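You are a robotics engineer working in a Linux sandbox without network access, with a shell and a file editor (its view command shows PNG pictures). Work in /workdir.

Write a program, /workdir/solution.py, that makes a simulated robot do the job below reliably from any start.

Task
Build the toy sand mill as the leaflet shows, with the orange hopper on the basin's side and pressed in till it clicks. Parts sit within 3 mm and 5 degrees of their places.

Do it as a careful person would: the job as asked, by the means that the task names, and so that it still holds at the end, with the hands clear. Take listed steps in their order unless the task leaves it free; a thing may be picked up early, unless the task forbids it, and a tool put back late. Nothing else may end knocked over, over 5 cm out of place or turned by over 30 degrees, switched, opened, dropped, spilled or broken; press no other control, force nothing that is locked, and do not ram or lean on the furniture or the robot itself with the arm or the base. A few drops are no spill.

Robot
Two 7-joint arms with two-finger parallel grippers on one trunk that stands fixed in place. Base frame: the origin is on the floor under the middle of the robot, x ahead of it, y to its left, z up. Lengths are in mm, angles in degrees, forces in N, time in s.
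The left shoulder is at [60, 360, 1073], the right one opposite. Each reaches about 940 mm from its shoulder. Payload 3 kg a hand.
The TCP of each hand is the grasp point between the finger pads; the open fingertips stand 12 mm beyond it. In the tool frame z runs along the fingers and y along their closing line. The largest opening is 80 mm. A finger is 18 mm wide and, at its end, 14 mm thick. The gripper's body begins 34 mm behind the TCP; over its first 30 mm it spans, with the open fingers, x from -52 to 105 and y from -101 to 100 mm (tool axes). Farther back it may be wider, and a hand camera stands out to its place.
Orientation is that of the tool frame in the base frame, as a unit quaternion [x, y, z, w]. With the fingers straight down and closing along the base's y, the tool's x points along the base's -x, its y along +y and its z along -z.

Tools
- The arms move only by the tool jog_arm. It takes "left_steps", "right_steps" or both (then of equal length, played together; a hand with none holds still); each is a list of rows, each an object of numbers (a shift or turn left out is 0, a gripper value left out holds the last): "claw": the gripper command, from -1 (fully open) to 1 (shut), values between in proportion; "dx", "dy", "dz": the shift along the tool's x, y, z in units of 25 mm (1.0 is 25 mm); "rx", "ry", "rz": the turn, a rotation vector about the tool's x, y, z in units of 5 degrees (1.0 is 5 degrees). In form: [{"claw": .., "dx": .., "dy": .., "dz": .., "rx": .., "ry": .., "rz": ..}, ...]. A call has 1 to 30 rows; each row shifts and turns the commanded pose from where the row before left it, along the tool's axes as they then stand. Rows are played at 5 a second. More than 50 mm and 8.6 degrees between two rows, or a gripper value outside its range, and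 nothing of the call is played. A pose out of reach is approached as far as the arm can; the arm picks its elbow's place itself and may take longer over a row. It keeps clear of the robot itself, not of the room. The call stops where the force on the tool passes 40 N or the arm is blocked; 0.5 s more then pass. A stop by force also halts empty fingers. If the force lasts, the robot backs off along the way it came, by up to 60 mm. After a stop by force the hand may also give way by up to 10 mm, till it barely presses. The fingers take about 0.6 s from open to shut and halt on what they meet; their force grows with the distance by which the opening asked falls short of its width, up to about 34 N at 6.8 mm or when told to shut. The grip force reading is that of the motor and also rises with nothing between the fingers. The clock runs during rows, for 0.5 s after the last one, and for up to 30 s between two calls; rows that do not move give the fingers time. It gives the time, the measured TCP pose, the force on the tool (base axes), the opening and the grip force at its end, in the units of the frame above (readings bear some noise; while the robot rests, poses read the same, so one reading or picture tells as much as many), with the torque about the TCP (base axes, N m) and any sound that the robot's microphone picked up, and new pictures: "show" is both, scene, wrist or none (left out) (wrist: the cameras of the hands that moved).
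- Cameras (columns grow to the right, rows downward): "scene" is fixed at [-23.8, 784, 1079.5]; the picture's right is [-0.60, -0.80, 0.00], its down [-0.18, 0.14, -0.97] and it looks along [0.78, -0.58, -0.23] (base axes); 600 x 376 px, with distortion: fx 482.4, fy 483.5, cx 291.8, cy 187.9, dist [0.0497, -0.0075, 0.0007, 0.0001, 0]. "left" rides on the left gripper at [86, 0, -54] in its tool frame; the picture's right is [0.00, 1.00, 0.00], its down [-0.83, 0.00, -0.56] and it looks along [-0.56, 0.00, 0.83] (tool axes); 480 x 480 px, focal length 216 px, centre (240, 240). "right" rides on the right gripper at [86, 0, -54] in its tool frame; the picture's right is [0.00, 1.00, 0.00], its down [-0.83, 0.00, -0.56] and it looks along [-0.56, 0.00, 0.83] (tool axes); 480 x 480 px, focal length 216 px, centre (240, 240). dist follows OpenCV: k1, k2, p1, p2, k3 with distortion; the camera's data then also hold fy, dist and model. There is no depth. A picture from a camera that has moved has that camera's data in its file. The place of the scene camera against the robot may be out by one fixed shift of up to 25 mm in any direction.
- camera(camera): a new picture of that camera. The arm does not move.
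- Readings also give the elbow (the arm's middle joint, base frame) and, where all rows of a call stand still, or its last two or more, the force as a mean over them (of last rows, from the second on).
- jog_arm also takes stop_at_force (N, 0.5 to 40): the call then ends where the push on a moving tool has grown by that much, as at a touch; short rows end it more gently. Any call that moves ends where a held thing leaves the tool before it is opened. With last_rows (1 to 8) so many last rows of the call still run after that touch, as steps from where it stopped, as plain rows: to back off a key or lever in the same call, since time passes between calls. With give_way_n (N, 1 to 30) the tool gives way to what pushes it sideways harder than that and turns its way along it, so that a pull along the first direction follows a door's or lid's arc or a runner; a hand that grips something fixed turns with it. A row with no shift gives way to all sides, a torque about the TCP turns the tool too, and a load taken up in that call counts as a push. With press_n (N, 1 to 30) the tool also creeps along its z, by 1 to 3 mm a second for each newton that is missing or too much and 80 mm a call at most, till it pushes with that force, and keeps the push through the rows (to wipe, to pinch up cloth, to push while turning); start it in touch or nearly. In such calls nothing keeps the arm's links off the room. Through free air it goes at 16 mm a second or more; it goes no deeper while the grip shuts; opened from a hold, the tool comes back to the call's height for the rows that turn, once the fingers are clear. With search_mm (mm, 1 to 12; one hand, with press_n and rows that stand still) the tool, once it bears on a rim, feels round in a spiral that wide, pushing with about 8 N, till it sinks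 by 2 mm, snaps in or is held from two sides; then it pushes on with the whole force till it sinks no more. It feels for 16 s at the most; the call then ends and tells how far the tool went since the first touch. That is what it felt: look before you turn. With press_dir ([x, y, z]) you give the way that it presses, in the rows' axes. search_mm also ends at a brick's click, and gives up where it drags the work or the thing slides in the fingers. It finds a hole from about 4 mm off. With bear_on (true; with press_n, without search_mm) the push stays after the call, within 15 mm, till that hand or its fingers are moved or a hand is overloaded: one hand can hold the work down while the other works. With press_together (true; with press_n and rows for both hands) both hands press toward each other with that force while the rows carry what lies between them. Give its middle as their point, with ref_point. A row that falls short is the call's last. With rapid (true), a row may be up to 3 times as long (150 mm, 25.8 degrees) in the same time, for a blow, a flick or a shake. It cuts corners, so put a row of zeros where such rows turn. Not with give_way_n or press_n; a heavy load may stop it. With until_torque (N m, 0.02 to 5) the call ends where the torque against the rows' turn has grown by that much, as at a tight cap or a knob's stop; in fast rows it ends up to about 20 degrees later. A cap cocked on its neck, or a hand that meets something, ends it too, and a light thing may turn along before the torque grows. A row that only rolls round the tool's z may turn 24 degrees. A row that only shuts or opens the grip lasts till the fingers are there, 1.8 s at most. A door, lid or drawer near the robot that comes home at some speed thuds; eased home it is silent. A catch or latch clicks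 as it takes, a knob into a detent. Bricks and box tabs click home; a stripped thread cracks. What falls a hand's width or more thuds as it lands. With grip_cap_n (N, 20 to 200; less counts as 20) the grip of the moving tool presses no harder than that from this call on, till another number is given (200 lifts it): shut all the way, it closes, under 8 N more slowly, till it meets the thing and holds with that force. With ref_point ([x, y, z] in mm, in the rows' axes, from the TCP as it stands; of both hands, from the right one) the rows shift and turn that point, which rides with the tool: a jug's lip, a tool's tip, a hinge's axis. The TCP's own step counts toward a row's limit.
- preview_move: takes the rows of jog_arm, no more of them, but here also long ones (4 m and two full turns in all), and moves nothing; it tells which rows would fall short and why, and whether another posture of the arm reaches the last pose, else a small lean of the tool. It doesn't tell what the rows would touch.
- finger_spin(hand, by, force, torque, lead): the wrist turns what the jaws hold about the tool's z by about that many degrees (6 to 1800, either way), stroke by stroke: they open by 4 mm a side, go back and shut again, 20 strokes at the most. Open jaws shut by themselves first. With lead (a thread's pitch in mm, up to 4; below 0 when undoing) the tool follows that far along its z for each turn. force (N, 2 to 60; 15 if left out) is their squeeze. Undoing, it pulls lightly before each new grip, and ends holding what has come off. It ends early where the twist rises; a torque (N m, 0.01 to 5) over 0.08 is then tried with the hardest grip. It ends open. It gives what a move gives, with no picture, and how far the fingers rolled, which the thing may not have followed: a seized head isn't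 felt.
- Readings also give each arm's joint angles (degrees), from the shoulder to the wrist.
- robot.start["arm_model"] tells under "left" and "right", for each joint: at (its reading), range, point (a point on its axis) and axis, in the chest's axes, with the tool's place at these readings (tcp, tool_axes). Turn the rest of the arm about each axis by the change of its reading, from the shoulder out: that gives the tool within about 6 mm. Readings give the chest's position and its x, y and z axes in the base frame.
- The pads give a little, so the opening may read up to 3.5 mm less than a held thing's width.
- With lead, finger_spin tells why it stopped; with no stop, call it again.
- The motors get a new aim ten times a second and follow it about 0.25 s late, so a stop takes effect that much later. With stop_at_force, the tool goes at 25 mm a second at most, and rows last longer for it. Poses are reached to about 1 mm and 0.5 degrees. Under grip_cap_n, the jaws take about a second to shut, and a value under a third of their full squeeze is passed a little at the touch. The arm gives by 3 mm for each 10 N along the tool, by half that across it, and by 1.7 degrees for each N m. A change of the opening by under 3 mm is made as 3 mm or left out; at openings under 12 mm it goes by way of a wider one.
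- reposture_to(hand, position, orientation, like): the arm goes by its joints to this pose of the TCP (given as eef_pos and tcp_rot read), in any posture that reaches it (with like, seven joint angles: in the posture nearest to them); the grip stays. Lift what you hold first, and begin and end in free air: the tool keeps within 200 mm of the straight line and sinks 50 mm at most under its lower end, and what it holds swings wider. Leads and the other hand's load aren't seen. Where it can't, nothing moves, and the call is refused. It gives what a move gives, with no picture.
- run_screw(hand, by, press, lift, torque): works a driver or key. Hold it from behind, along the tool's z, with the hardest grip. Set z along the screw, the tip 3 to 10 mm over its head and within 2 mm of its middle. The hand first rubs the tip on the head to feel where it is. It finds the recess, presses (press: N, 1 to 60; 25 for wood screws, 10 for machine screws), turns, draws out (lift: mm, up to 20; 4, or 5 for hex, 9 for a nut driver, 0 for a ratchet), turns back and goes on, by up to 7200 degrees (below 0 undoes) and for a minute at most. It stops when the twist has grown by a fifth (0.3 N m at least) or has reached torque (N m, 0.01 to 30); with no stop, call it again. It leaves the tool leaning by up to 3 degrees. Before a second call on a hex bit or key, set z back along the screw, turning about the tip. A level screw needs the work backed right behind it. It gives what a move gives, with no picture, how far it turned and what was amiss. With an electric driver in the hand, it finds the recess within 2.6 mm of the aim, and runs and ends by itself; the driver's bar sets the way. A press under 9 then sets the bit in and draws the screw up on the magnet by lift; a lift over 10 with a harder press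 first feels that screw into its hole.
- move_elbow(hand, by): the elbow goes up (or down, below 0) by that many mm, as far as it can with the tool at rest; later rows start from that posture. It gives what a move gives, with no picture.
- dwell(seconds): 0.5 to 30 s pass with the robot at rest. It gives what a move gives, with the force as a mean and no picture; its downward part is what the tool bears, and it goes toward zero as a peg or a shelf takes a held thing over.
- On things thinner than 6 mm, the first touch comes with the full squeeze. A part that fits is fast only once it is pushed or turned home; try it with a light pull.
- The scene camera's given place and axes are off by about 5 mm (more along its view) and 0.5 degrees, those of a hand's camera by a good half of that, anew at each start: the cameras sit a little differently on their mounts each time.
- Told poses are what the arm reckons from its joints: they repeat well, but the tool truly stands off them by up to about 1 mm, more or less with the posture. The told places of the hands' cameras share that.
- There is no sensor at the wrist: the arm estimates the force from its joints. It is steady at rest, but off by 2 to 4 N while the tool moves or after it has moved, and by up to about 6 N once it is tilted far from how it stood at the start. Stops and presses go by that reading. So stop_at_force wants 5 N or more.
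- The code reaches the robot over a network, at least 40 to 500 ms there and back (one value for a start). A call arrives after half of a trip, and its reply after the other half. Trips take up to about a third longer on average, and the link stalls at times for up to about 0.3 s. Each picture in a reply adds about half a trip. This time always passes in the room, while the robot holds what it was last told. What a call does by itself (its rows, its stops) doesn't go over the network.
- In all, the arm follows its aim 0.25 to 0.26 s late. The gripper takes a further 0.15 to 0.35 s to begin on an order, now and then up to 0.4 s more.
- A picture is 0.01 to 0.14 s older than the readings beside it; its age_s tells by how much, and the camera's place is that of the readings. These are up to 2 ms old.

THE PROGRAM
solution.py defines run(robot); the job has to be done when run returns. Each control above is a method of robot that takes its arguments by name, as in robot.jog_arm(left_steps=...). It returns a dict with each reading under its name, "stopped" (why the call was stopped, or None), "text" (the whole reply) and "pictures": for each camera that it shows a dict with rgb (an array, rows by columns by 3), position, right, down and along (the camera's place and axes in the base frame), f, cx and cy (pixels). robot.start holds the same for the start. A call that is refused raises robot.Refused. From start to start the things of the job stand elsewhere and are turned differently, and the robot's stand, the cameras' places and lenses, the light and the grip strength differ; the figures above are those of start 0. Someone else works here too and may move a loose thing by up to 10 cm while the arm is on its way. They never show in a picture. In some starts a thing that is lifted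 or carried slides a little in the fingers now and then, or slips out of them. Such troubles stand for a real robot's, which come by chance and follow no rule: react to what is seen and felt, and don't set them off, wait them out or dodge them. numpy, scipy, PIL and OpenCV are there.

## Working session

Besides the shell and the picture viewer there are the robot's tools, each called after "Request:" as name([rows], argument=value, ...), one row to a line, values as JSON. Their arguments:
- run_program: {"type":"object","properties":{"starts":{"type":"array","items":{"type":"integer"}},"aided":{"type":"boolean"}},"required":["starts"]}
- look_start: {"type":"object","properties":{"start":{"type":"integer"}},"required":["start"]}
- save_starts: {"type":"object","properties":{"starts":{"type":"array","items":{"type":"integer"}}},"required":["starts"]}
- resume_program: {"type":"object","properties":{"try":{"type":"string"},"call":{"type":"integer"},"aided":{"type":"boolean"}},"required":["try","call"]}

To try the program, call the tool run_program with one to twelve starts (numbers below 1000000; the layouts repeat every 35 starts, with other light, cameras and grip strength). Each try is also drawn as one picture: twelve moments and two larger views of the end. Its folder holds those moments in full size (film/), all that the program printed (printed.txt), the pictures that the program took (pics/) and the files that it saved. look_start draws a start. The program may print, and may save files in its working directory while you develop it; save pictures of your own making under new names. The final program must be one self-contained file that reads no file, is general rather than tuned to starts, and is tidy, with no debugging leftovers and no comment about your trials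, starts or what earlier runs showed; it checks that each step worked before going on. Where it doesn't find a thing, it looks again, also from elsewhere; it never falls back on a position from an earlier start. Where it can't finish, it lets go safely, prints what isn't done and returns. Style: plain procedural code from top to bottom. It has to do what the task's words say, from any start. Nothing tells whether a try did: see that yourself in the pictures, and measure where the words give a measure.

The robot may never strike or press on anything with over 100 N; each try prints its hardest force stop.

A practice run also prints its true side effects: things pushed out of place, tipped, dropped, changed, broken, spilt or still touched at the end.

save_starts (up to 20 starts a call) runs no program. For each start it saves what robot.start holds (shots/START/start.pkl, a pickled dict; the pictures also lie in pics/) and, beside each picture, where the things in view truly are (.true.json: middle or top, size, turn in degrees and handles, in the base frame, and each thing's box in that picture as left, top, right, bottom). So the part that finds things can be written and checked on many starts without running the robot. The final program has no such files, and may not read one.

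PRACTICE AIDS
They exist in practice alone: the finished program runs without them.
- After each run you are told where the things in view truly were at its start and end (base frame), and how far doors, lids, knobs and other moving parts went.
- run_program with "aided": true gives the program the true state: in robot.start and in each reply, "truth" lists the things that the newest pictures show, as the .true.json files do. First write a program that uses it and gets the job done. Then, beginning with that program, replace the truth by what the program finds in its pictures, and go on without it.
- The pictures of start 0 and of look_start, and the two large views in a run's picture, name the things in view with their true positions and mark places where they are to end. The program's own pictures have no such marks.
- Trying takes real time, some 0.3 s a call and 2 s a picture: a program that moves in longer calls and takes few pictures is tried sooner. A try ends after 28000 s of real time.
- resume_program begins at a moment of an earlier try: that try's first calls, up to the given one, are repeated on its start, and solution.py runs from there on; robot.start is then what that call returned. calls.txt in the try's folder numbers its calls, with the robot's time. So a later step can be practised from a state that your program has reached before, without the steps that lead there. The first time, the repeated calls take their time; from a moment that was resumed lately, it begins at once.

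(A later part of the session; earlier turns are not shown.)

```bash
cd /workdir && cat src/40_arm.py src/50_plan.py
```

```text
# ---------------------------------------------------------------- arms

def forward(arm, joints):
    """For rows of joint angles: the tool's axes and place and each joint's axis and place, from the chest."""
    spin, offset = np.tile(np.eye(3), (len(joints), 1, 1)), np.zeros((len(joints), 3))
    axes, points = [], []
    for k, (axis, point) in enumerate(zip(np.array(arm["axis"]), np.array(arm["point"]))):
        axes.append(spin @ axis)
        points.append(spin @ point + offset)
        spin = spin @ Rotation.from_rotvec(np.radians(joints[:, k:k + 1] - arm["at"][k]) * axis).as_matrix()
        offset = points[-1] - spin @ point
    return (spin @ np.array(arm["tool_axes"]).T, spin @ np.array(arm["tcp"]) + offset,
            np.stack(axes, axis=1), np.stack(points, axis=1))


def shoulder(world, hand):
    return world["chest"] + world["arm"][hand]["point"][0]


def postures(world, hand, poses):
    """Elbow-up joint angles for tool poses, and their strain, which is infinite out of reach."""
    arm, poses = world["arm"][hand], np.array(poses)
    low, high = np.array(arm["range"], float).T + [[8], [-8]]
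    low[3], low[4], high[4] = 42, -110, 110
    joints = np.tile([0.0, 25, 0, 105, 0, 55, 0], (len(poses), 1))
    out = poses[:, :3, 3] - 200 * poses[:, :3, 2] - shoulder(world, hand)
    heading = np.degrees(np.arctan2(out[:, 1], out[:, 0]))
    yaw = np.degrees(np.arctan2(-poses[:, 1, 0] - poses[:, 0, 1], poses[:, 1, 1] - poses[:, 0, 0]))
    joints[:, 0], joints[:, 6] = -SIDE[hand] * heading, SIDE[hand] * (yaw - heading)
    moving = [0, 1, 3, 4, 5, 6]
    for _ in range(12):
        spin, place, axes, points = forward(arm, joints)
        turning = Rotation.from_matrix(poses[:, :3, :3] @ spin.transpose(0, 2, 1)).as_rotvec()
        error = np.c_[(poses[:, :3, 3] - world["chest"] - place) / 400, turning]
        slopes = np.concatenate([np.cross(axes, place[:, None] - points) / 400, axes], axis=2)[:, moving]
        step = np.linalg.solve(slopes @ slopes.transpose(0, 2, 1) + 1e-3 * np.eye(6), slopes @ error[..., None])
        joints[:, moving] += np.degrees(step[..., 0]).clip(-25, 25)
        joints[:, :6] = joints[:, :6].clip(low[:6], high[:6])
    joints[:, 6] -= 360 * np.round((joints[:, 6] - (low[6] + high[6]) / 2) / 360)
    room = np.minimum(joints - low, high - joints)
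    strain = np.sum(np.maximum(1 - room / 20, 0) ** 2, axis=1) + np.maximum(1 - joints[:, 5] / 20, 0) ** 2
    strain[(norm(error) > 0.003) | (joints[:, 5] < 6) | (room[:, 6] < 0)] = np.inf
    return joints, strain


def tool_pose(world, hand):
    pose = shift(*world["reading"][hand + "_eef_pos"])
    pose[:3, :3] = Rotation.from_quat(world["reading"][hand + "_tcp_rot"]).as_matrix()
    return pose


def opening_of(world, hand):
    return world["reading"][hand + "_width"]


def check_hold(world, hand):
    thing = world["held"]
    if thing and opening_of(world, hand) < 0.85 * thing["width"] - 1:
        thing["pose"], thing["lost"], world["held"] = tool_pose(world, hand) @ thing["in_hand"], True, None
        raise Setback(f"the {NAMES[thing['kind']]} slipped out of the fingers")


def jog(world, hand, goals=(), step=40, spin=8, opening=None, still=0, **options):
    """Moves the tool in straight lines through the goals. Returns why it was stopped, or None."""
    marks = [world["aim"][hand]]
    for goal in goals:
        distance, angle = gap(marks[-1], goal)
        count = max(1, int(np.ceil(max(distance / step, angle / spin))))
        marks += [blend(marks[-1], goal, (k + 1) / count) for k in range(count)]
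    marks += [marks[-1]] * still
    rows = []
    for a, b in zip(marks, marks[1:]):
        change = inverse(a) @ b
        numbers = np.r_[change[:3, 3] / 25, np.degrees(rotvec(change)) / 5].round(6)
        rows.append(dict(zip(("dx", "dy", "dz", "rx", "ry", "rz"), numbers.tolist())))
        if opening is not None:
            rows[-1]["claw"] = float(np.clip(1 - opening / 40, -1, 1))
    for first in range(0, len(rows), 30):
        world["reading"] = world["robot"].jog_arm(**{hand + "_steps": rows[first:first + 30]}, **options)
        aim, reached = marks[min(first + 30, len(rows))], tool_pose(world, hand)
        distance, angle = gap(aim, reached)
        # Rows count from the commanded pose, which the readings only tell to about a millimetre.
        on_course = not world["reading"]["stopped"] and distance < 2 and angle < 1
        world["aim"][hand] = blend(aim, reached, 0.3 * bool(len(goals))) if on_course else reached
        check_hold(world, hand)
        if world["reading"]["stopped"]:
            return world["reading"]["stopped"]
    return None


def set_fingers(world, hand, opening):
    jog(world, hand, opening=opening, still=3)


def straighten(world, hand):
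    """Brings the elbow back up where turning the tool has let it wander."""
    pose = world["aim"][hand]
    joints, strain = postures(world, hand, [pose])
    if np.isfinite(strain[0]) and np.abs(joints[0] - world["reading"][hand + "_joint angles"]).max() > 10:
        try:
            world["reading"] = world["robot"].reposture_to(
                hand=hand, position=pose[:3, 3].tolist(), like=joints[0].tolist(),
                orientation=Rotation.from_matrix(pose[:3, :3]).as_quat().tolist())
        except world["robot"].Refused:
            return
        world["aim"][hand] = tool_pose(world, hand) if world["reading"]["stopped"] else pose
        check_hold(world, hand)


def arc(world, hand, goal):
    """Tool poses from the present one to a goal, with all joints turning evenly."""
    now, then = world["reading"][hand + "_joint angles"], postures(world, hand, [goal])[0][0]
    count = 2 + int(max(gap(world["aim"][hand], goal)[0] / 30, norm(then - now) / 6.5))
    poses = np.tile(np.eye(4), (count, 1, 1))
    poses[:, :3, :3], places, _, _ = forward(world["arm"][hand], np.linspace(now, then, count))
    poses[:, :3, 3] = world["chest"] + places
    poses[0], poses[-1] = world["aim"][hand], goal
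    return poses


# ---------------------------------------------------------------- keeping clear

GRID = 2
MARGINS = (2, 6, 10, 16, 26)
TIGHTNESS = np.array([np.inf, 3.0, 1.0, 0.4, 0.15, 0.0])
REGRIP = 2.5
MAKESHIFT = 6


def box_skin(x0, x1, y0, y1, z0, z1, spacing):
    low, high = np.array([x0, y0, z0]), np.array([x1, y1, z1])
    lines = [np.linspace(a, b, 2 + int((b - a) / spacing)) for a, b in zip(low, high)]
    points = np.stack(np.meshgrid(*lines), axis=-1).reshape(-1, 3)
    return points[((points == low) | (points == high)).any(axis=1)]


@functools.cache
def hand_points(opening):
    """Points on the fingers, the palm, the camera, the box opposite it and the wrist, in the tool frame."""
    finger = np.vstack([box_skin(-9.5, 9.5, 0, 14.5, -6, 12, 5), box_skin(-11, 11, 6, 27, -34, -6, 7)])
    finger[:, 1] += opening / 2
    return np.vstack([finger, finger * [1, -1, 1], box_skin(-33, 33, -103, 103, -100, -34, 9),
                      box_skin(33, 107, -22, 22, -90, -34, 9), box_skin(-52, -33, -50, 50, -90, -34, 9),
                      box_skin(-55, 55, -55, 55, -260, -100, 20)]).astype(np.float32)


@functools.cache
def bulk(kind):
    """Points that mark the room a thing takes: the ball with its dish, the leaflet with the wall behind."""
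    points = [shape(kind)["skin"], shape(kind)["edge"], shape(kind)["corners"]]
    if kind == "ball":
        points += [ring(radius, 20, count=120) for radius in range(30, 72, 4)]
    if kind == "leaflet":
        points += [carry(SHEET, box_skin(-8, 0, -222, 222, 0, 308, 4)), box_skin(175, 240, -900, 900, 899, 900, 5)]
    return np.vstack(points)


def cells_of(points, maps):
    cells = ((points[..., :2] - np.float32(WORKSPACE[:2])) / GRID + 0.5).astype(int)
    return cells[..., 0].clip(0, maps.shape[0] - 1), cells[..., 1].clip(0, maps.shape[1] - 1)


def relief(world, things):
    """Height maps of the table with these things on it, one for each margin by which they are grown."""
    heights = np.zeros(np.subtract(WORKSPACE[2:], WORKSPACE[:2]) // GRID, np.float32)
    for thing in things:
        points = carry(thing["pose"], bulk(thing["kind"]))
        np.maximum.at(heights, cells_of(points, heights), np.float32(points[:, 2] - world["table"]))
    maps = []
    for margin, growth in zip(MARGINS, np.diff([0, *MARGINS]) // GRID):
        disc = np.hypot(*np.ogrid[-growth:growth + 1, -growth:growth + 1]) < growth + 0.5
        heights = cv2.dilate(heights, disc.astype(np.uint8))
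        maps.append(np.where(heights > 0, heights + 0.7 * margin, 1) + np.float32(world["table"]))
    return np.stack(maps, axis=-1)


def lift_needed(maps, points, poses):
    """For each pose of some points and each margin, how much higher they would have to be to be clear."""
    poses = np.array(poses, np.float32)
    placed = points @ poses[:, :3, :3].transpose(0, 2, 1) + poses[:, None, :3, 3]
    return (maps[cells_of(placed, maps)] - placed[..., 2:]).max(axis=1)


def forearm_lift(world, maps, hand, joints):
    """For each posture, how much higher its forearm, which bulges to one side at the wrist, would have to be."""
    _, _, axes, places = forward(world["arm"][hand], joints)
    wrist, to_elbow = world["chest"] + places[:, 4], places[:, 3] - places[:, 4]
    back, aside = axes[:, 4] * np.sum(axes[:, 4] * to_elbow, axis=1)[:, None], -SIDE[hand] * axes[:, 5]
    shares = np.linspace(0, 1, 11)
    spine = [wrist + share * back + bulge * np.clip(2.2 - 3 * share, 0, 1) * aside
             for share in shares[:9] for bulge in (-10, 40, 90)]
    spine += [wrist + share * to_elbow + side * axes[:, 3] for share in shares[8:] for side in (-55, 0, 55)]
    points = np.stack(spine, axis=1)[:, :, None] + lathe([(0, -54), (30, -44), (48, -15)], count=6)[5:]
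    return (maps[(*cells_of(points, maps), -1)] - points[..., 2]).max(axis=(1, 2))


def pose_costs(world, maps, hand, poses, opening):
    """How awkward tool poses are for a hand that comes down on them; infinite where it cannot."""
    poses, costs = np.array(poses), np.full(len(poses), np.inf)
    wrists = poses[:, :3, 3] - 207 * poses[:, :3, 2]
    near = np.flatnonzero((poses[:, 2, 2] < -0.2) & (norm(wrists - shoulder(world, hand)) < 820))
    if len(near):
        costs[near] = TIGHTNESS[(lift_needed(maps, hand_points(opening), poses[near]) <= 0).sum(axis=1)]
    clear = np.flatnonzero(np.isfinite(costs))
    if len(clear):
        joints, strain = postures(world, hand, np.vstack([poses[clear], raised(poses[clear], 70)]))
        costs[clear] += strain.reshape(2, -1).max(axis=0) + 3 * (1 + poses[clear, 2, 2])
        lift = forearm_lift(world, maps, hand, joints[:len(clear)])
        costs[clear] += np.where(lift > 0, np.inf, ramp(lift, -10, 10))
    return costs


def route(world, maps, hand, goal, points):
    """Tool poses across the table, high enough to be clear, from above the tool to above the goal."""
    direct, base = arc(world, hand, goal), shoulder(world, hand)
    bow = np.sin(np.linspace(0, np.pi, len(direct))).clip(0) ** 0.5
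    for level, pull in itertools.product((4, 2, 1, 0), (0, 40, 90, 160, 240)):
        if pull > 15 * len(direct):
            continue
        path = np.array([shift(*(share * pull * unit((base - pose[:3, 3])[:2]))) @ pose
                         for share, pose in zip(bow, direct)])
        lift = lift_needed(maps, points, path)[:, level] + 2 + 2 * level
        for _ in range(3):
            heights = np.pad(path[:, 2, 3] + lift.clip(0), 1)
            heights = np.max([heights[:-2], heights[1:-1], heights[2:]], axis=0)
            path[:, 2, 3] = np.minimum(np.maximum.accumulate(heights), np.maximum.accumulate(heights[::-1])[::-1])
            joints, strain = postures(world, hand, path)
            lift = 1.5 * (forearm_lift(world, maps, hand, joints) + 10 + 5 * level) + 5
            if not np.isfinite(strain[1:]).all():
                break
            if lift.max() <= 5:
                return list(path)
    return None


# ---------------------------------------------------------------- choosing grips

def pinches(kind):
    """Where the pads can go on a part: place, the hand's yaws, width, opening, and a cost."""
    if kind in FRAME_HEIGHT:
        top = FRAME_HEIGHT[kind]
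        return [((0, 0, top - 14), [0], 16, 30, 0.3), ((0, 0, top - 10), [90], 52, 66, 0),
                ((-PEG_X, 0, top + 16), [30, 60, 120, 150, 210, 240, 300, 330], 8, 20, MAKESHIFT)]
    return {"wheel": [((0, 0, 33), [90], 40, 56, 0), ((0, 0, 26), [0], 36, 48, 0.5)],
            "bridge": [((0, 0, 44), [0, 180], 74, 80, 0),
                       ((0, 32, 44), [90, 270], 52, 66, 2), ((0, -32, 44), [90, 270], 52, 66, 2)],
            "hopper": [((0, 0, 48), [0], 58, 74, 0)],
            "strainer": [((0, 0, 28), [0], 14, 26, 0), ((0, 0, 32), [0], 14, 26, 0.8)],
            "flag": [((0, 0, 62), [0, 180], 5, 20, 0), ((0, 0, 50), range(30, 360, 60), 5, 64, 2)]}[kind]


@functools.cache
def grips(kind):
    """The ways to hold a part: the tool's pose in the part's frame, width, opening and cost."""
    found = []
    for place, yaws, width, opening, cost in pinches(kind):
        for yaw, lean in itertools.product(yaws, range(-60, 61, 15)):
            pose = hand_pose(place, yaw, lean)
            closing = np.vstack([hand_points(between) for between in range(width + 4, opening, 10)])
            if depth_in(shape(kind)["pieces"], carry(pose, closing)).max() < -0.4:
                found.append({"pose": pose, "width": width, "opening": opening, "cost": cost - min(lean, 0) / 60})
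    return found


def grip_costs(world, maps, kind, poses):
    """For each pose of a part, each hand, each grip and each of the part's symmetries: the cost to hold it so."""
    tools = (np.array(poses)[:, None, None] @ np.array(symmetries(kind))
             @ np.array([grip["pose"] for grip in grips(kind)])[:, None])
    openings = np.array([grip["opening"] for grip in grips(kind)])
    costs = np.zeros((len(poses), len(HANDS), *tools.shape[1:3]))
    for (h, hand), opening in itertools.product(enumerate(HANDS), set(openings)):
        some = tools[:, openings == opening]
        costs[:, h, openings == opening] = pose_costs(
            world, maps, hand, some.reshape(-1, 4, 4), opening).reshape(some.shape[:3])
    return costs + np.array([grip["cost"] / 2 for grip in grips(kind)])[:, None]


def free_spots(world, maps, kind):
    """Roomy places on the table to stand a part, those in reach of both arms first."""
    room = GRID * cv2.distanceTransform((maps[..., 0] < world["table"] + 2).astype(np.uint8), cv2.DIST_L2, 5)
    spots = np.stack(np.mgrid[WORKSPACE[0]:WORKSPACE[2]:15, WORKSPACE[1]:WORKSPACE[3]:15], axis=-1).reshape(-1, 2)
    room = room[cells_of(spots, maps)] - norm(shape(kind)["corners"][:, :2]).max()
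    far = np.array([norm(spots - shoulder(world, hand)[:2]) for hand in HANDS])
    merit = room.clip(None, 70) - 0.25 * (far.max(axis=0) - 720).clip(0, 160) - (far.min(axis=0) - 720).clip(0)
    usable = (room > 14) & (spots @ world["tabletop"][:, :2].T + world["tabletop"][:, 2] < 0).all(axis=1)
    chosen = []
    for spot in spots[usable][np.argsort(-merit[usable])]:
        if len(chosen) < 12 and all(norm(spot - other) > 65 for other in chosen):
            chosen.append(spot)
    return chosen


def plan(world, thing, goal, coming=()):
    """The first move on the best way to bring a part to its goal, directly or by setting it down to regrip.

    Where other things are coming first, the part is only moved to where they will not hem it in.
    """
    kind, others = thing["kind"], others_than(world, thing)
    now = relief(world, others)
    then = relief(world, [*others, *coming]) if coming else now
    picks = grip_costs(world, now, kind, [thing["pose"]])[0]
    places = grip_costs(world, then, kind, [goal]).min(axis=3)
    places[..., [grip["cost"] >= MAKESHIFT for grip in grips(kind)]] = np.inf
    targets, costs = [goal], places + (np.inf if coming else 0)
    if (picks.min(axis=2) + costs).min() > REGRIP + places.min():
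        yaws = [0] if kind in ("hopper", "strainer") else range(0, 180, 45)
        targets += [shift(*spot, world["table"]) @ turn("z", yaw) @ rests(kind)[0]
                    for spot in free_spots(world, then, kind) for yaw in yaws]
    if len(targets) > 1:
        there, onward = grip_costs(world, then, kind, targets[1:]).min(axis=3), places[0]
        for _ in range(2):
            stops = there + REGRIP + (there + onward).min(axis=(1, 2), keepdims=True)
            onward = np.minimum(onward, stops.min(axis=0))
        costs = np.vstack([costs, stops])
    total = costs[..., None] + picks
    target, h, g, twin = np.unravel_index(total.argmin(), total.shape)
    return {"cost": total.min(), "thing": thing, "hand": HANDS[h], "grip": grips(kind)[g],
            "from": thing["pose"] @ symmetries(kind)[twin], "to": targets[target], "final": target == 0}
```

```bash
cd /workdir && cat src/60_task.py
```

```text
def loose_parts(world):
    return [thing for thing in others_than(world, *world["mill"]) if thing["kind"] not in ("ball", "leaflet")]


def steps_ahead(world):
    """The parts still to be added, as things that stand in their places."""
    base = world["mill"][0]["pose"]
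    return [{"kind": kind, "pose": base @ place} for kind, _, place in STEPS[len(world["mill"]) - 1:]]


def stand(world, thing):
    """Levels a thing that stands upright on the table. Returns whether it does."""
    kind, up, centre = thing["kind"], upward_axis(thing), shift(*middle_of(thing))
    level = centre @ tilted_onto(-up) @ inverse(centre) @ thing["pose"]
    stands = angle_between(up, UP) < 6 and abs(world["table"] - lowest(kind, level)) < 4
    if stands:
        put(world, thing, raised(level, world["table"] - lowest(kind, level)))
    return stands


def plan_aside(world, thing, keep_free=()):
    """Plans to move a part to where it can be had when its turn comes, away from the given things."""
    ahead = steps_ahead(world)
    last = max(k for k, step in enumerate(ahead) if step["kind"] == thing["kind"])
    zones = [{"kind": "ball", "pose": shift(*other["pose"][:2, 3], world["table"])} for other in keep_free]
    return plan(world, thing, ahead[last]["pose"], ahead[:last] + zones)


def plan_next(world, thing):
    """Plans to build a part in if it is its turn, else to move it aside."""
    step = steps_ahead(world)[0]
    return plan(world, thing, step["pose"]) if step["kind"] == thing["kind"] else plan_aside(world, thing)


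def with_room(world, thing, planner):
    """The planner's move for a part or, where neighbours hem the part in, a move that takes one of them away."""
    move, removed = planner(world, thing), []
    eased, centres = move["cost"], np.array([middle_of(thing), world["mill"][0]["pose"][:3, 3]])
    for neighbour in sorted(loose_parts(world), key=lambda part: min(norm(centres - middle_of(part)) * [1, 1.5]))[1:]:
        if eased + REGRIP * len(removed) < move["cost"] or REGRIP * (len(removed) + 1) > move["cost"]:
            break
        neighbour["lost"] = True
        removed.append(neighbour)
        eased = planner(world, thing)["cost"]
    for neighbour in removed:
        neighbour["lost"] = False
    for neighbour in reversed(removed if eased + REGRIP * len(removed) < move["cost"] else []):
        aside = plan_aside(world, neighbour, [thing, neighbour])
        if aside["cost"] + eased < move["cost"]:
            return {**aside, "cost": aside["cost"] + eased}
    return move


def next_move(world):
    """The leaflet's next step, unless a part lies amiss or would be hemmed in by the growing mill."""
    ahead, loose = steps_ahead(world), loose_parts(world)
    fixed = others_than(world, *loose)
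    maps = [relief(world, fixed + ahead[:count]) for count in range(len(ahead))]
    urgent = [(thing, plan_next) for thing in sorted(loose, key=lambda part: -middle_of(part)[2])
              if not stand(world, thing)]
    for thing in loose:
        last = max(k for k, step in enumerate(ahead) if step["kind"] == thing["kind"])
        now, soon, then = (grip_costs(world, maps[count], thing["kind"], [thing["pose"]]).min()
                           for count in (0, min(1, last), last))
        if then > now + REGRIP and soon > now + 0.3:
            urgent.append((thing, plan_aside))
    for thing, planner in urgent:
        move = with_room(world, thing, planner)
        if np.isfinite(move["cost"]):
            return move
    moves = [with_room(world, thing, plan_next) for thing in loose if thing["kind"] == ahead[0]["kind"]]
    move = min(moves, key=lambda move: move["cost"], default={"cost": np.inf})
    require(np.isfinite(move["cost"]), f"there is no way to get at the {NAMES[ahead[0]['kind']]}")
    return move


# ---------------------------------------------------------------- moving about and keeping watch

def travel(world, hand, goal, opening=None):
    """Goes up and across to the goal, or as far above it as is clear of all things, if there is a way."""
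    if world["busy"] != hand:
        park(world, world["busy"])
        world["busy"] = hand
    points, step = [hand_points(round(opening_of(world, hand))), hand_points(opening or 0)], 45
    if world["held"]:
        load = carry(world["held"]["in_hand"], shape(world["held"]["kind"])["cloud"])
        points, step = points + [load, load - 15 * goal[2, :3]], 20
    maps = relief(world, others_than(world, world["held"]))
    if any(thing["lost"] for thing in world["things"]):
        maps = maps.clip(world["table"] + (300 if world["mill"][-1]["lost"] else 110))
    path = route(world, maps, hand, goal, np.vstack(points))
    if path:
        require(not jog(world, hand, path[:1], step=20), "the hand was stopped on its way up")
        for leg in np.array_split(path[1:], 1 + len(path) // 18):
            require(not jog(world, hand, leg, step, opening=opening, still=2), "the hand was stopped on its way")
            straighten(world, hand)
    return bool(path)


def park(world, hand):
    require(travel(world, hand, hand_pose(world["chest"] + [350, SIDE[hand] * 480, 30], 0), 80),
            f"the {hand} hand has no way back")


def look_over(world):
    """Views of the whole table from high up."""
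    views = []
    for hand in (OTHER[world["busy"]], world["busy"]):
        for aside, yaw in ((480, -35), (170, 0)):
            place = world["chest"] + [510, SIDE[hand] * aside, -10]
            if travel(world, hand, hand_pose(place, SIDE[hand] * yaw, 10), 80):
                views.append(look(world, hand))
    return views


def look_around(world, point, hand=None, sides=(-70, 0, 70)):
    """Views of a place from several sides, and after each setback from other ones."""
    hand = hand or min(HANDS, key=lambda h: norm(point - shoulder(world, h)) + 150 * (h != world["busy"]))
    place, views = [*point[:2], max(world["table"] + 170, point[2] + 70)], []
    yaw = bearing(point - shoulder(world, hand)) - SIDE[hand] * 40 * (max(world["setbacks"] - 1, 0) % 4)
    for side in sides:
        for back in (50, 130, 210, 320):
            if travel(world, hand, hand_pose(place, yaw + side) @ shift(back), 80):
                views.append(look(world, hand))
                break
    return views


def survey(world):
    """Finds the table, the cameras' true mounts and the things."""
    views = [make_view(world, hand, world["robot"].start["pictures"][hand]) for hand in HANDS]
    calibrate(world, views, (14, 10, 7, 5, 3, 3))
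    views += look_over(world)
    world["table"] = guess_table(views) + 3
    for batch in (world["things"][:5], world["things"]):
        for thing in batch:
            if thing["lost"]:
                hunt(world, thing, views)
        calibrate(world, views, (8, 6, 4, 3, 3, 2, 2))
    places = np.array([thing["pose"][:3, 3] for thing in loose_parts(world)])
    require(len(places) > 3, "the mill's parts are not in sight")
    for hand in (world["busy"], OTHER[world["busy"]]):
        nearest = np.argsort(norm(places - shoulder(world, hand)))[:4]
        views += look_around(world, places[nearest].mean(axis=0) + 120 * UP, hand, (-80, 80))
    calibrate(world, views, (6, 4, 3, 3, 2, 2))
    for thing in world["things"]:
        if thing["lost"]:
            hunt(world, thing, views)
    world["tabletop"] = ConvexHull([thing["pose"][:2, 3] for thing in others_than(world)]).equations


def follow(world, thing, views, turning=True):
    """Fits a loose thing, or the base with all that is built on it, to new views. Returns the likeness."""
    slack = ON_TABLE if stand(world, thing) else LYING
    fit(world, body_of(world, thing), views, slack * np.repeat([1, 1 if turning else 0.001], 3), (9, 6, 4, 3, 2, 2))
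    return likeness(world, body_of(world, thing), views)


def review(world, views, target):
    """Checks whether the things around the hand's target still are where they were. Names those that are gone."""
    names = []
    for thing in others_than(world, target, *world["mill"][1:]):
        body, before = body_of(world, thing), thing["pose"]
        near = [view for view in views if norm((before - view["tool"])[:2, 3]) < 260]
        coloured, seen, facing = sum((colour_share(world, v, part) for v in near for part in body), np.zeros(3))
        if thing["kind"] == "leaflet" or seen < 300 or likeness(world, body, near) > 0.4:
            continue
        match, plain = follow(world, thing, near), seen > max(0.65 * facing, 800)
        if match < 0.3 and (coloured < 0.4 * seen or (plain and thing["kind"] != "ball")):
            put(world, thing, before, lost=True)
            names.append(NAMES[thing["kind"]])
        elif match < 0.7 or not plain:
            put(world, thing, before)
    return names


def keep_watch(world, view, target):
    gone = review(world, [view], target)
    require(not gone, f"the {' and the '.join(gone)} left its place")


def find_again(world, thing):
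    """Looks for a lost thing around where it was last, then all over the table."""
    x, y = middle_of(thing)[:2]
    views = look_around(world, np.array([x, y, world["table"]])) if x > WORKSPACE[0] else []
    review(world, views, thing)
    if views:
        hunt(world, thing, views, (x - 220, y - 220, x + 220, y + 220), fallen=True)
    if thing["lost"]:
        hunt(world, thing, views + look_over(world), fallen=True)
    require(not thing["lost"], f"the {NAMES[thing['kind']]} is not in sight")


# ---------------------------------------------------------------- picking and placing

IN_FINGERS = slack_of(3, 0.4, 5, 1, 4, 1)
PLAY = slack_of(0.5, 0.5, 0.2, 0.1, 0.1, 0.7)
ENTRY = 12


def sight(world, move, view, turning=True):
    """Finds the part to be picked in a view. Returns the tool's pose for the grip."""
    thing, grip = move["thing"], move["grip"]
    thing["lost"] = follow(world, thing, [view], turning) < 0.4
    require(not thing["lost"], f"the {NAMES[thing['kind']]} left its place")
    tool = nearest_twin(thing["kind"], thing["pose"], move["from"]) @ grip["pose"]
    distance, angle = gap(tool, move["from"] @ grip["pose"])
    require(distance < 6 and angle < 10, f"the {NAMES[thing['kind']]} stands a little elsewhere")
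    return raised(tool, max(0, world["table"] + 2 - carry(tool, hand_points(grip["opening"]))[:, 2].min()))


def pick_up(world, move):
    thing, hand, grip = move["thing"], move["hand"], move["grip"]
    name, thing["pose"] = NAMES[thing["kind"]], move["from"]
    require(travel(world, hand, entry_to(thing["pose"] @ grip["pose"]), grip["opening"]),
            f"there is no way to the {name}")
    view = look(world, hand)
    tool = sight(world, move, view)
    keep_watch(world, view, thing)
    way_in = [raised(entry_to(tool), view["tool"][2, 3] - entry_to(tool)[2, 3]), entry_to(tool), tool]
    jog(world, hand, way_in, step=8, stop_at_force=8)
    view = look(world, hand)
    # From this close the flag's pole hides its pennant.
    off = inverse(view["tool"]) @ sight(world, move, view, turning=thing["kind"] != "flag")
    require(norm(off[:3, 3]) < 4, f"the fingers did not get round the {name}")
    thing["in_hand"] = shift(y=-off[1, 3]) @ inverse(view["tool"]) @ thing["pose"]
    set_fingers(world, hand, 0)
    thing["width"], thing["opening"] = opening_of(world, hand), grip["opening"]
    if abs(thing["width"] - grip["width"] + 0.5) > 3.5:
        thing["lost"] = True
        set_fingers(world, hand, grip["opening"])
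        raise Setback(f"the fingers missed the {name}")
    world["held"] = thing
    jog(world, hand, [raised(world["aim"][hand], 16)], step=6)


def measure_held(world, view):
    """Finds how the held part sits in the fingers. Returns whether it has slid.

    The picture tells a round part's tilt poorly, so it counts for them only after a clear slide.
    """
    thing, tool = world["held"], view["tool"]
    pose, before = thing["pose"], likeness(world, [thing], [view])
    frame = tool @ turn("y", bearing(tool[2, [2, 0]]))
    guesses = [frame @ shift(z=-down) @ turn("y", swing) @ inverse(frame) @ pose
               for swing in (0, 12, -12) for down in (0, 7, 14, 21, -7, -14)]
    gain = best_fit(world, thing, [view], guesses, IN_FINGERS, frame) - before
    points = shape(thing["kind"])["skin"]
    pixels = norm(project(view, carry(pose, points)) - project(view, carry(thing["pose"], points))).mean()
    slid = gain > 0.2 and pixels > 4
    if slid or (gain > 0.05 and thing["kind"] not in ("flag", "hopper")):
        thing["in_hand"] = inverse(tool) @ thing["pose"]
    thing["pose"] = tool @ thing["in_hand"]
    return slid


def bring_over(world, hand, goals):
    """Carries the held part to above the handiest of some poses, and returns that pose."""
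    thing = world["held"]
    twins = np.array([goal @ twin for goal in goals for twin in symmetries(thing["kind"])]).reshape(-1, 4, 4)
    tools = raised(twins @ inverse(thing["in_hand"]), 2)
    costs = pose_costs(world, relief(world, others_than(world, thing)), hand, tools, thing["opening"])
    costs += [0.001 * sum(gap(tool, world["aim"][hand])) for tool in tools]
    for k in np.argsort(costs)[:4]:
        if np.isfinite(costs[k]) and travel(world, hand, raised(tools[k], 25)):
            return twins[k]
    raise Setback(f"there is no way to put the {NAMES[thing['kind']]} down")


def let_go(world, hand):
    thing, world["held"] = world["held"], None
    thing["pose"] = tool_pose(world, hand) @ thing["in_hand"]
    set_fingers(world, hand, thing["opening"])
    jog(world, hand, [raised(world["aim"][hand], 55)], step=8, still=1)


def set_down(world, hand, goals):
    """Lowers the held part till it touches the table and lets it go."""
    thing = world["held"]
    goal = bring_over(world, hand, goals)
    view = look(world, hand)
    measure_held(world, view)
    keep_watch(world, view, thing)
    tool = goal @ inverse(thing["in_hand"])
    jog(world, hand, [raised(tool, view["tool"][2, 3] - tool[2, 3]), raised(tool, 8)], step=8, stop_at_force=7)
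    jog(world, hand, [raised(tool, -8)], step=1.2, stop_at_force=5)
    let_go(world, hand)
    thing["lost"] = follow(world, thing, [look(world, hand)]) < CONVINCING or not stand(world, thing)


def set_aside(world):
    """Puts the held part on a free piece of table, as upright as the grip allows."""
    thing = world["held"]
    rest, _ = landing(thing["kind"], inverse(thing["in_hand"]), thing["opening"])
    spots = free_spots(world, relief(world, others_than(world, thing)), thing["kind"])
    set_down(world, world["busy"], [shift(*spot, world["table"]) @ turn("z", yaw) @ rest
                                    for spot in spots for yaw in range(0, 360, 90)])


def locate(world, view, place):
    """Where the next part's place lies, going most by the parts that bear it."""
    mill = world["mill"]
    follow(world, mill[0], [view])
    bearers = [part for part in mill
               if part["kind"] == STEPS[len(mill) - 1][1] and part["place"][1, 3] * place[1, 3] > -PEG_Y]
    fit(world, bearers, [view], PLAY, (3, 2, 2), mill[0]["pose"] @ place)
    return bearers[0]["pose"] @ inverse(bearers[0]["place"]) @ place, likeness(world, bearers, [view])


def line_up(world, hand, place, height):
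    """Looks at the held part and its place, and brings it to that height above. Returns the seated tool's pose."""
    thing, view, base = world["held"], look(world, hand), world["mill"][0]
    slid = measure_held(world, view)
    require(not (slid and thing["kind"] in ("flag", "hopper")), f"the {NAMES[thing['kind']]} slid in the fingers")
    keep_watch(world, view, thing)
    seat, match = locate(world, view, place)
    if match < 0.3:
        put(world, base, base["pose"], lost=True)
        raise Setback("the mill left its place")
    tool = seat @ inverse(thing["in_hand"])
    above = raised(tool, max(height, view["tool"][2, 3] - tool[2, 3]))
    jog(world, hand, [above, raised(tool, height)], step=6, still=1, stop_at_force=7)
    return tool


def press(world, hand, force, rows, **options):
    jog(world, hand, still=rows, press_n=force, press_dir=(-world["aim"][hand][2, :3]).tolist(), **options)


def insert(world, hand, place):
    """Pushes the held part home in its place, feeling for it where it catches."""
    thing = world["held"]
    # The flag's socket overhangs the bridge's legs, so a push on it would tip the bridge.
    spare = 2 * (thing["kind"] == "flag")
    for attempt in range(4):
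        line_up(world, hand, place, ENTRY + 5)
        tool = line_up(world, hand, place, ENTRY + 3)
        jog(world, hand, [raised(tool, spare - 1.5)], step=2, stop_at_force=7)
        if tool_pose(world, hand)[2, 3] > tool[2, 3] + spare + 1:
            press(world, hand, 8, 8)
        if attempt > 1 and tool_pose(world, hand)[2, 3] > tool[2, 3] + 5:
            press(world, hand, 10, 3, search_mm=2 * attempt - 1)
        if thing["kind"] == "hopper" and tool_pose(world, hand)[2, 3] < tool[2, 3] + 6:
            for force in (20, 30, 30):
                press(world, hand, force, 12)
                if world["reading"].get("heard"):
                    return
        view = look(world, hand)
        measure_held(world, view)
        if thing["kind"] != "hopper" and thing["pose"][2, 3] < locate(world, view, place)[0][2, 3] + 3:
            return
        jog(world, hand, [raised(world["aim"][hand], 10)], step=4, still=1)
    raise Setback(f"the {NAMES[thing['kind']]} does not go home")


def misfit(world, thing, views, seat):
    """Fits a part on its own. Returns its distance and its angle from its seat, and its likeness."""
    spins = thing["kind"] == "wheel"
    guesses = [seat @ turn("y", spin) for spin in (range(0, 60, 8) if spins else [0])]
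    match = best_fit(world, thing, views, guesses, slack_of(1, 1, 2, 1, 8 if spins else 1, 4), seat)
    distance, angle = gap(nearest_twin(thing["kind"], thing["pose"], seat), seat)
    return distance, angle_between(thing["pose"][:3, 1], seat[:3, 1]) if spins else angle, match


def add_to_mill(world, hand):
    """Puts the held part in its place in the mill, lets go and checks that it sits right."""
    thing, base = world["held"], world["mill"][0]
    kind, _, place = STEPS[len(world["mill"]) - 1]
    place = inverse(base["pose"]) @ bring_over(world, hand, [base["pose"] @ place])
    insert(world, hand, place)
    let_go(world, hand)
    views = [look(world, hand)]
    for last in (False, True):
        if last:
            views += look_around(world, middle_of(thing), hand)
        follow(world, base, views)
        distance, angle, match = misfit(world, thing, views, base["pose"] @ place)
        sits = kind == "hopper" or (distance < 3 and angle < 3.5 and match > 0.45)
        if sits and (last or kind != "flag"):
            thing["place"] = inverse(base["pose"]) @ thing["pose"] if kind == "wheel" else place
            world["mill"].append(thing)
            return
    thing["lost"] = match < 0.45
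    raise Setback(f"the {NAMES[kind]} does not sit right")


def make_a_move(world):
    """Puts right what the last setback left, then brings one part nearer to its place."""
    if world["held"]:
        set_aside(world)
    for thing in [world["mill"][0], *world["things"]] * 2:
        if thing["lost"] and thing["kind"] not in ("ball", "leaflet"):
            find_again(world, thing)
    move = next_move(world)
    pick_up(world, move)
    if move["final"]:
        add_to_mill(world, move["hand"])
    else:
        set_down(world, move["hand"], [move["to"]])


def withdraw(world):
    if world["held"]:
        set_aside(world)
    park(world, world["busy"])


def persist(world, action, tries):
    """Does something, and again after each setback. Returns whether it worked."""
    for world["setbacks"] in range(tries):
        try:
            action(world)
            return True
        except (Setback, world["robot"].Refused) as trouble:
            print("Setback:", trouble)
    return False


def run(robot):
    kinds = ["leaflet", "green", "green", "blue", "blue", "wheel", "wheel", "ball", "base", "hopper",
             "strainer", "bridge", "flag"]
    things = [{"kind": kind, "pose": np.eye(4), "place": np.eye(4), "lost": True} for kind in kinds]
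    world = {"robot": robot, "reading": robot.start, "arm": robot.start["arm_model"],
             "chest": np.array(robot.start["chest position"], float), "busy": "right", "held": None,
             "mount": {hand: nominal_mount(hand) for hand in HANDS},
             "cast": {hand: colour_cast(robot.start["pictures"][hand]) for hand in HANDS},
             "table": 0, "things": things, "mill": [things[kinds.index("base")]]}
    world["aim"] = {hand: tool_pose(world, hand) for hand in HANDS}
    going = persist(world, survey, 3)
    for _ in range(40):
        if going and len(world["mill"]) <= len(STEPS):
            going = persist(world, make_a_move, 10)
    persist(world, withdraw, 3)
    for kind, _, _ in STEPS[len(world["mill"]) - 1:]:
        print(f"Not done: the {NAMES[kind]} is not in its place.")
```

```bash
cd /workdir && cat dev/wrap.py dev/ed.py dev/t_plan.py dev/t_resc.py dev/off.py dev/b.sh dev/events.py dev/rv.py
```

```text
# ================= development wrapper (not part of the final program)
import pickle, copy, time, traceback, sys, inspect
_LOG=open('log.txt','w'); _D={'pics':[], 'world':None,'n':0,'truth':None}
def _log(*a): print(*a,file=_LOG,flush=True)
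def _r(v,n=1): return np.round(np.array(v,float),n).tolist()
_NAMES={'yellow mill base':'base','blue side frame':'blue','green side frame':'green','red paddle wheel':'wheel','white bridge':'bridge','purple strainer':'strainer','pink flag':'flag','orange hopper':'hopper','tennis ball':'ball','sand mill leaflet':'leaflet'}
def _true(th):
    c=[t for t in (_D['truth'] or []) if _NAMES.get(t['name'])==th['kind']]
    if not c: return ''
    t=min(c,key=lambda t:norm(np.array(t['centre'])-middle_of(th)))
    return f"| true {t['centre']} yaw {t['yaw']} tilt {t['tilt']} z {t['foot_top_z']}"
def _p(pose): return f"{_r(pose[:3,3])} yaw {bearing(pose[:3,0]):.1f} tilt {angle_between(pose[:3,2],UP):.1f}"
def _th(th): return f"{th['kind']} mid {_r(middle_of(th))} yaw {bearing(th['pose'][:3,0]):.1f} tilt {angle_between(th['pose'][:3,2],UP):.1f}"
def _snap(w): return {'things':copy.deepcopy(w['things']),'mount':dict(w['mount']),'table':w['table'],'held':[i for i,t in enumerate(w['things']) if t is w['held']],'mill':[i for m in w['mill'] for i,t in enumerate(w['things']) if t is m]}
class _Robot:
    def __init__(s,r): s.r=r; s.start=r.start; s.Refused=r.Refused
    def __getattr__(s,name):
        def call(**k):
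            w=_D['world']
            if w is not None and _D['pics'] and 'after' not in _D['pics'][-1]: _D['pics'][-1]['after']=_snap(w)
            who='<'.join(f.function for f in inspect.stack(0)[2:4])
            try: r=getattr(s.r,name)(**k)
            except s.Refused as e:
                _D['n']+=1; _log('REFUSED',name,e); raise
            _D['n']+=1
            if r.get('truth'): _D['truth']=r['truth']
            if name=='camera':
                h=k['camera']; p=dict(r['pictures'][h]); p['rgb']=cv2.imencode('.png',p['rgb'])[1]
                _D['pics'].append({'hand':h,'pic':p,'width':w['reading'].get(h+'_width'),'truth':r.get('truth'),'before':_snap(w),'who':who,'call':_D['n']})
                _log(f"{_D['n']} PIC {len(_D['pics'])-1} {h} {who}")
            else:
                h=k.get('hand') or ('left' if 'left_steps' in k else 'right')
                o={a:b for a,b in k.items() if a in('stop_at_force','press_n','search_mm','give_way_n','by')}
                extra={a:b for a,b in r.items() if not a.startswith(('left','right','chest')) and a not in('text','truth','pictures','time_s','stopped','stops so far') and not a.startswith('hardest')}
                if any('leant' in a for a in extra): print(_D['n'],extra)
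                _log(f"{_D['n']} {name[:5]} {h[0]} {who} {o or ''} t{r['time_s']} p{r[h+'_eef_pos']} F{r.get(h+'_mean force',r[h+'_ft_force'])} w{r[h+'_width']} g{r[h+'_finger_force']} q{_r(r[h+'_joint angles'],0)}",r['stopped'] or '',extra or '')
            return r
        return call
def _hook(name,after):
    f=globals()[name]
    def g(*a,**k):
        _D['world']=a[0]; _D['depth']=_D.get('depth',0)+1
        pre=copy.deepcopy(a[1][0]) if name=='fit' else None
        try: res=f(*a,**k)
        finally: _D['depth']-=1
        if _D['depth']==0: after(res,pre,*a,**k)
        return res
    globals()[name]=g
def _a_fit(res,pre,w,things,views,*a,**k):
    th=things[0]; d=inverse(pre['pose'])@th['pose']
    _log('     fit',inspect.stack(0)[2].function[:7],inspect.stack(0)[3].function[:7],len(things),_th(th),'moved',_r(middle_of(th)-middle_of(pre)),_r(np.degrees(rotvec(d))),'like',round(likeness(w,things,views),2),_true(th))
_hook('fit',_a_fit)
_hook('hunt',lambda res,pre,w,th,*a,**k:_log('     hunt',_th(th),round(res,2),_true(th)))
_hook('calibrate',lambda res,pre,w,*a,**k:_log('     calibrate table',round(w['table'],1),[_r((inverse(nominal_mount(h))@w['mount'][h])[:3,3]) for h in HANDS]))
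_hook('next_move',lambda m,pre,w,*a,**k:_log('PLAN',_th(m['thing']),m['hand'],'width',m['grip']['width'],'lean',round(angle_between(m['grip']['pose'][:3,2],-UP)),'cost',round(m['cost'],1),'to',_p(m['to']),m['final']))
_hook('best_fit',lambda res,pre,w,th,*a,**k:_log('     best',_th(th),round(res,2),_true(th)))
_hook('review',lambda *a,**k:None)
_hook('measure_held',lambda res,pre,w,v:_log('     held',_th(w['held']),'in hand',_r(w['held']['in_hand'][:3,3]),'like',round(likeness(w,[w['held']],[v]),2),_true(w['held'])))
_print=print
def print(*a,**k):
    if 'file' not in k: _log('PRINT',*a)
    _print(*a,**k)
_run=run
def run(robot):
    t=time.process_time()
    try: _run(_Robot(robot))
    except Exception: _log(traceback.format_exc()); print(traceback.format_exc()[-600:])
    finally:
        s={k:v for k,v in robot.start.items()}
        pickle.dump((s,_D['pics']),open('pics.pkl','wb')); _log('cpu',time.process_time()-t)

def sub(p,*pairs):
    p='/workdir/src/'+[f for f in __import__('os').listdir('/workdir/src') if f.startswith(p)][0] if '/' not in p else p
    s=open(p).read()
    for a,b in zip(pairs[::2],pairs[1::2]):
        assert s.count(a)==1,(p,a,s.count(a))
        s=s.replace(a,b)
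    open(p,'w').write(s)
def func(name,new):
    import glob
    p=[f for f in glob.glob('/workdir/src/*.py') if f'def {name}(' in open(f).read()][0]
    s=open(p).read(); a=s.index(f'def {name}('); b=s.find('\n\n\n',a); b=len(s.rstrip()) if b<0 else b
    open(p,'w').write(s[:a]+new.strip('\n')+s[b:] if new else s[:a]+s[b+3:])
import sys,os; sys.path.insert(0,'/workdir/dev')
from off import *
_route=route
def route(world,maps,h,goal,pts):
    world['reading']={h+'_joint angles':postures(world,h,[world['aim'][h]])[0][0]}
    r=_route(world,maps,h,goal,pts)
    if r is not None:
        q=postures(world,h,r)[0]
        if len(q)>1 and np.abs(np.diff(q,axis=0)).max()>25: print('jump',np.abs(np.diff(q,axis=0)).max(axis=0).round())
    return r
def sim(world,name):
    world['mill']=[t for t in world['things'] if t['kind']=='base']
    out=name+' '; t0=time.time(); worst=0; n=0
    park={h:hand_pose([350,SIDE[h]*480,1100],0) for h in HANDS}; world['aim']=dict(park)
    while len(world['mill'])<11 and n<25:
        n+=1
        try: m=next_move(world)
        except Setback as e: out+=' FAIL '+str(e); break
        th=m['thing']; h=m['hand']; g=m['grip']; kind=th['kind']
        o=f"{kind[:3]}:{h[0]}{g['width']}/{angle_between(g['pose'][:3,2],-UP):.0f}/{m['cost']:.1f}"
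        r=route(world,relief(world,world['things']),h,raised(m['from']@g['pose'],30),hand_points(g['opening']))
        if r is None: o+='!R1'
        world['aim'][h]=raised(m['from']@g['pose'],16)
        maps=relief(world,others_than(world,th))
        tools=[m['to']@tw@g['pose'] for tw in symmetries(kind)]
        tool=tools[np.argmin(pose_costs(world,maps,h,tools,g['opening']))]
        r=route(world,maps,h,raised(tool,25),np.vstack([hand_points(g['opening']),carry(inverse(g['pose']),shape(kind)['cloud'])]))
        if r is None: o+='!R2'
        world['aim']=dict(park); world['aim'][h]=raised(tool,50)
        th['pose']=m['to']
        if m['final']: world['mill'].append(th)
        out+=(o+(' ' if m['final'] else '> ')) if (m['cost']>1.5 or '!' in o) else '.'
    print(out,n,round(time.time()-t0),flush=True)
def make(st):
    import json
    s=pickle.load(open(f'/workdir/shots/{st}/start.pkl','rb'))
    truth={}
    for f in glob.glob(f'/workdir/shots/{st}/**/*.true.json',recursive=True):
        j=json.load(open(f)); j=j if isinstance(j,list) else j.get('things',j)
        for t in j: truth[(t['name'],tuple(t['centre']))]=t
    T=true_things(truth.values())
    w={'arm':s['arm_model'],'chest':np.array(s['chest position'],float),'things':T,'table':min(t['foot_top_z'][0] for t in truth.values())}
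    fn=f'/workdir/shots/{st}/extra.pkl'
    if not os.path.exists(fn):
        w.update(reading=s,mount={h:nominal_mount(h) for h in HANDS},cast={h:colour_cast(s['pictures'][h]) for h in HANDS})
        V=[make_view(w,h,s['pictures'][h]) for h in HANDS]; E=[]
        for k in ('leaflet','ball'):
            if not any(t['kind']==k for t in T):
                th={'kind':k,'pose':np.eye(4),'lost':True}; hunt(w,th,V)
                if not th['lost']: E.append(th)
                else: print(st,'no',k)
        pickle.dump(E,open(fn,'wb'))
    T+=pickle.load(open(fn,'rb'))
    w['tabletop']=ConvexHull([t['pose'][:2,3] for t in T]).equations
    return w
if __name__=='__main__':
  for st in sys.argv[1:]:
    w=make(st); n=len([t for t in w['things'] if t['kind'] not in('ball','leaflet')])
    if n<11: print(st,'only',n); continue
    sim(w,st)
import sys; sys.path.insert(0,'/workdir/dev')
from t_plan import *
import collections
for k in ('blue','green','wheel','bridge','hopper','strainer','flag'):
    t=time.time(); g=rescue_grips(k)
    print(k,len(grips(k)),len(g),round(time.time()-t,1),dict(collections.Counter((x['width'],round(angle_between(x['rest'][:3,2],UP))) for x in g)),[round(angle_between(upward_axis({'kind':k,'pose':r}),UP)) for r in rests(k)],len(tumbles(k)))
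    print('   ',[(x['width'],round(x['pose'][2,3]),round(angle_between(x['pose'][:3,2],-UP))) for x in grips(k) if x['cost']<0.35 and x['pose'][2,0]<=0])
import sys,pickle,time,glob
import numpy as np, cv2
cv2.setNumThreads(1)
src=''.join(open(f).read() for f in sorted(glob.glob('/workdir/src/*.py')))
exec(compile(src,'/workdir/all.py','exec'),globals()); open('/workdir/all.py','w').write(src)
TNAMES={'yellow mill base':'base','blue side frame':'blue','green side frame':'green','red paddle wheel':'wheel','white bridge':'bridge','purple strainer':'strainer','pink flag':'flag','orange hopper':'hopper','tennis ball':'ball','sand mill leaflet':'leaflet'}
def true_things(truth):
    out=[]
    for t in truth:
        k=TNAMES.get(t['name'])
        if not k: continue
        c=t['centre']; z0=t['foot_top_z'][0]
        yaw=[v for kk,v in t.items() if 'turn' in kk or 'yaw' in kk][0]
        p=shift(c[0],c[1],z0)@turn('z',yaw)
        p=p@{'base':shift(-31.5),'bridge':shift(3),'flag':shift(-8),'wheel':rests('wheel')[0],'ball':shift(z=-4),'leaflet':turn('z',90)@shift(-98)}.get(k,np.eye(4))
        out.append({'kind':k,'pose':p,'lost':False})
    return out
def err(thing,T):
    c=[t for t in T if t['kind']==thing['kind']]
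    if not c: return None
    t=min(c,key=lambda t:gap(t['pose'],thing['pose'])[0])
    tw=nearest_twin(thing['kind'],thing['pose'],t['pose'])
    return tw[:3,3]-t['pose'][:3,3], (0 if thing['kind']=='ball' else gap(tw,t['pose'])[1])
def draw(world,view,things=None,sc=2):
    im=cv2.resize(view['rgb'].clip(0,255).astype(np.uint8)[:,:,::-1],None,fx=sc,fy=sc,interpolation=cv2.INTER_CUBIC)
    for th in things or world['things']:
        if th['lost']: continue
        pts,px,n,col,outer=visible_edges(world,view,th)
        for p,o in zip(px,outer):
            cv2.circle(im,tuple((((p+0.5)*sc-0.5)*4).round().astype(int)),4,(255,0,255) if o else (255,255,0),-1,shift=2)
    return im
def montage(ims,cols,fn='/workdir/pics/m.png'):
    ims=list(ims)
    while len(ims)%cols: ims.append(ims[0]*0)
    cv2.imwrite(fn,np.vstack([np.hstack(ims[i:i+cols]) for i in range(0,len(ims),cols)]))
#!/bin/bash
# usage: b.sh run regex before after [filter-regex] [nth]
n=$(grep -n "$2" runs/$1/log.txt | sed -n "${6:-1}p" | cut -d: -f1)
a=$((n-$3)); [ $a -lt 1 ] && a=1
sed -n "${a},$((n+$4))p" runs/$1/log.txt | grep -E "${5:-.}" | sed 's/ q\[[^]]*\]//; s/jog_a //; s/\.0,/,/g; s/\.0\]/]/g; s/the force on the tool changed.*tool got/FORCE/; s/, /,/g; s/.stop_at_force.: /sf/; s/-0,/0,/g; s/-0\]/0]/g' | cut -c1-240
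"""list jumps of loose things and slides in hand from logged truth"""
import sys; sys.path.insert(0,'/workdir/dev')
from off import *
for run in sys.argv[1:]:
    s,P=pickle.load(open(f'{run}/pics.pkl','rb')); known=[]; out=[]; prev=None
    for i,d in enumerate(P):
        p=d['pic']; told=shift(*p['position']); told[:3,:3]=np.c_[p['right'],p['down'],p['along']]; tool=told@inverse(nominal_mount(d['hand']))
        T=[t for t in d['truth'] or [] if t['name'] in TNAMES]
        sn=d['before']
        if sn['held']:
            th=sn['things'][sn['held'][0]]; c=[t for t in T if TNAMES[t['name']]==th['kind']]
            if c:
                t=min(c,key=lambda t:norm(t['centre']-tool[:3,3])); rel=carry(inverse(tool),t['centre'])
                ref=prev if prev is not None else carry(th['in_hand'],shape(th['kind'])['middle'])
                if norm(rel-ref)>2.5: out.append(f"pic{i} slide {th['kind']} {(rel-ref).round(1)} tilt {t['tilt']}")
                prev=rel
        else: prev=None
        if i<8: continue
        for k,th in enumerate(sn['things']):
            if k in sn['held'] or th['lost'] or th['kind'] in('leaflet',): continue
            c=[t for t in T if TNAMES[t['name']]==th['kind']]
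            same=[o for o in sn['things'] if o['kind']==th['kind']]
            for t in c:
                ds=[norm(t['centre']-middle_of(o)) if not any(o is sn['things'][h] for h in sn['held']) else max(0,norm(t['centre']-tool[:3,3])-60) for o in same]
                if min(ds)>6 and same[int(np.argmin(ds))] is th and (k,tuple(t['centre'])) not in known:
                    known.append((k,tuple(t['centre']))); out.append(f"pic{i} {d['who']} off {th['kind']} {middle_of(th).round()}->{t['centre']} yaw {bearing(th['pose'][:3,0]):.0f}->{t['yaw']} tilt {t['tilt']} tool {tool[:3,3].round()}")
    print(run.split('/')[-1],*out,sep='\n  ')
"""replay views of a run: rv.py RUN "[idx]" [kind] [before|after] """
import sys; sys.path.insert(0,'/workdir/dev')
from off import *
import copy
_C={}
def get(run,i,when='after'):
    if run not in _C: _C.clear(); _C[run]=pickle.load(open(f'/workdir/runs/{run}/pics.pkl','rb'))
    s,P=_C[run]; d=P[i]; sn=copy.deepcopy(d.get(when,d['before'])); h=d['hand']
    w={'things':sn['things'],'mount':sn['mount'],'table':sn['table'],'reading':{h+'_width':d['width']},'arm':s['arm_model'],'chest':np.array(s['chest position'],float),
       'cast':{k:colour_cast(s['pictures'][k]) for k in HANDS},'held':sn['things'][sn['held'][0]] if sn['held'] else None,'mill':[sn['things'][k] for k in sn['mill']]}
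    p=dict(d['pic']); p['rgb']=cv2.imdecode(p['rgb'],1)
    return w,make_view(w,h,p),d
def crop(world,view,things,size=380,c=None,r=None,txt=''):
    if c is None:
        th=things[0]; c=project(view,middle_of(th)[None])[0]; r=min(240,shape(th['kind'])['radius']*view['f']/norm(view['camera'][:3,3]-middle_of(th))*1.3)
    sc=size/(2*r); M=np.array([[sc,0,size/2-sc*c[0]],[0,sc,size/2-sc*c[1]]])
    im=cv2.warpAffine(view['rgb'].clip(0,255).astype(np.uint8)[:,:,::-1].copy(),M,(size,size),flags=cv2.INTER_CUBIC)
    for th in things:
        m=match_edges(world,view,th,3); px=project(view,m['points'])
        for p,o,w,f in zip(px,m['outer'],m['weights'],m['offsets']):
            good=w>0.5 and abs(f)<1.3
            cv2.circle(im,tuple(((M@[*p,1])*4).round().astype(int)),4,((0,255,0) if o else (255,255,0)) if good else (255,0,255),-1,shift=2)
    cv2.putText(im,txt,(5,18),0,0.55,(255,0,0),2)
    return im
if __name__=='__main__':
    run=sys.argv[1]; kind=sys.argv[3] if len(sys.argv)>3 else '-'; when=sys.argv[4] if len(sys.argv)>4 else 'after'
    ims=[]
    for i in eval(sys.argv[2]):
        w,v,d=get(run,i,when)
        if kind=='-': ims.append(crop(w,v,others_than(w),480,(240,240),240,f"{i} {d['who']}"))
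        else:
            th=min([t for t in w['things'] if t['kind']==kind],key=lambda t:gap(t['pose'],v['tool'])[0])
            ims.append(crop(w,v,[th],txt=f"{i} {d['who'][:14]}"))
    montage(ims,min(4,len(ims)) if kind=='-' else min(5,len(ims)))
```

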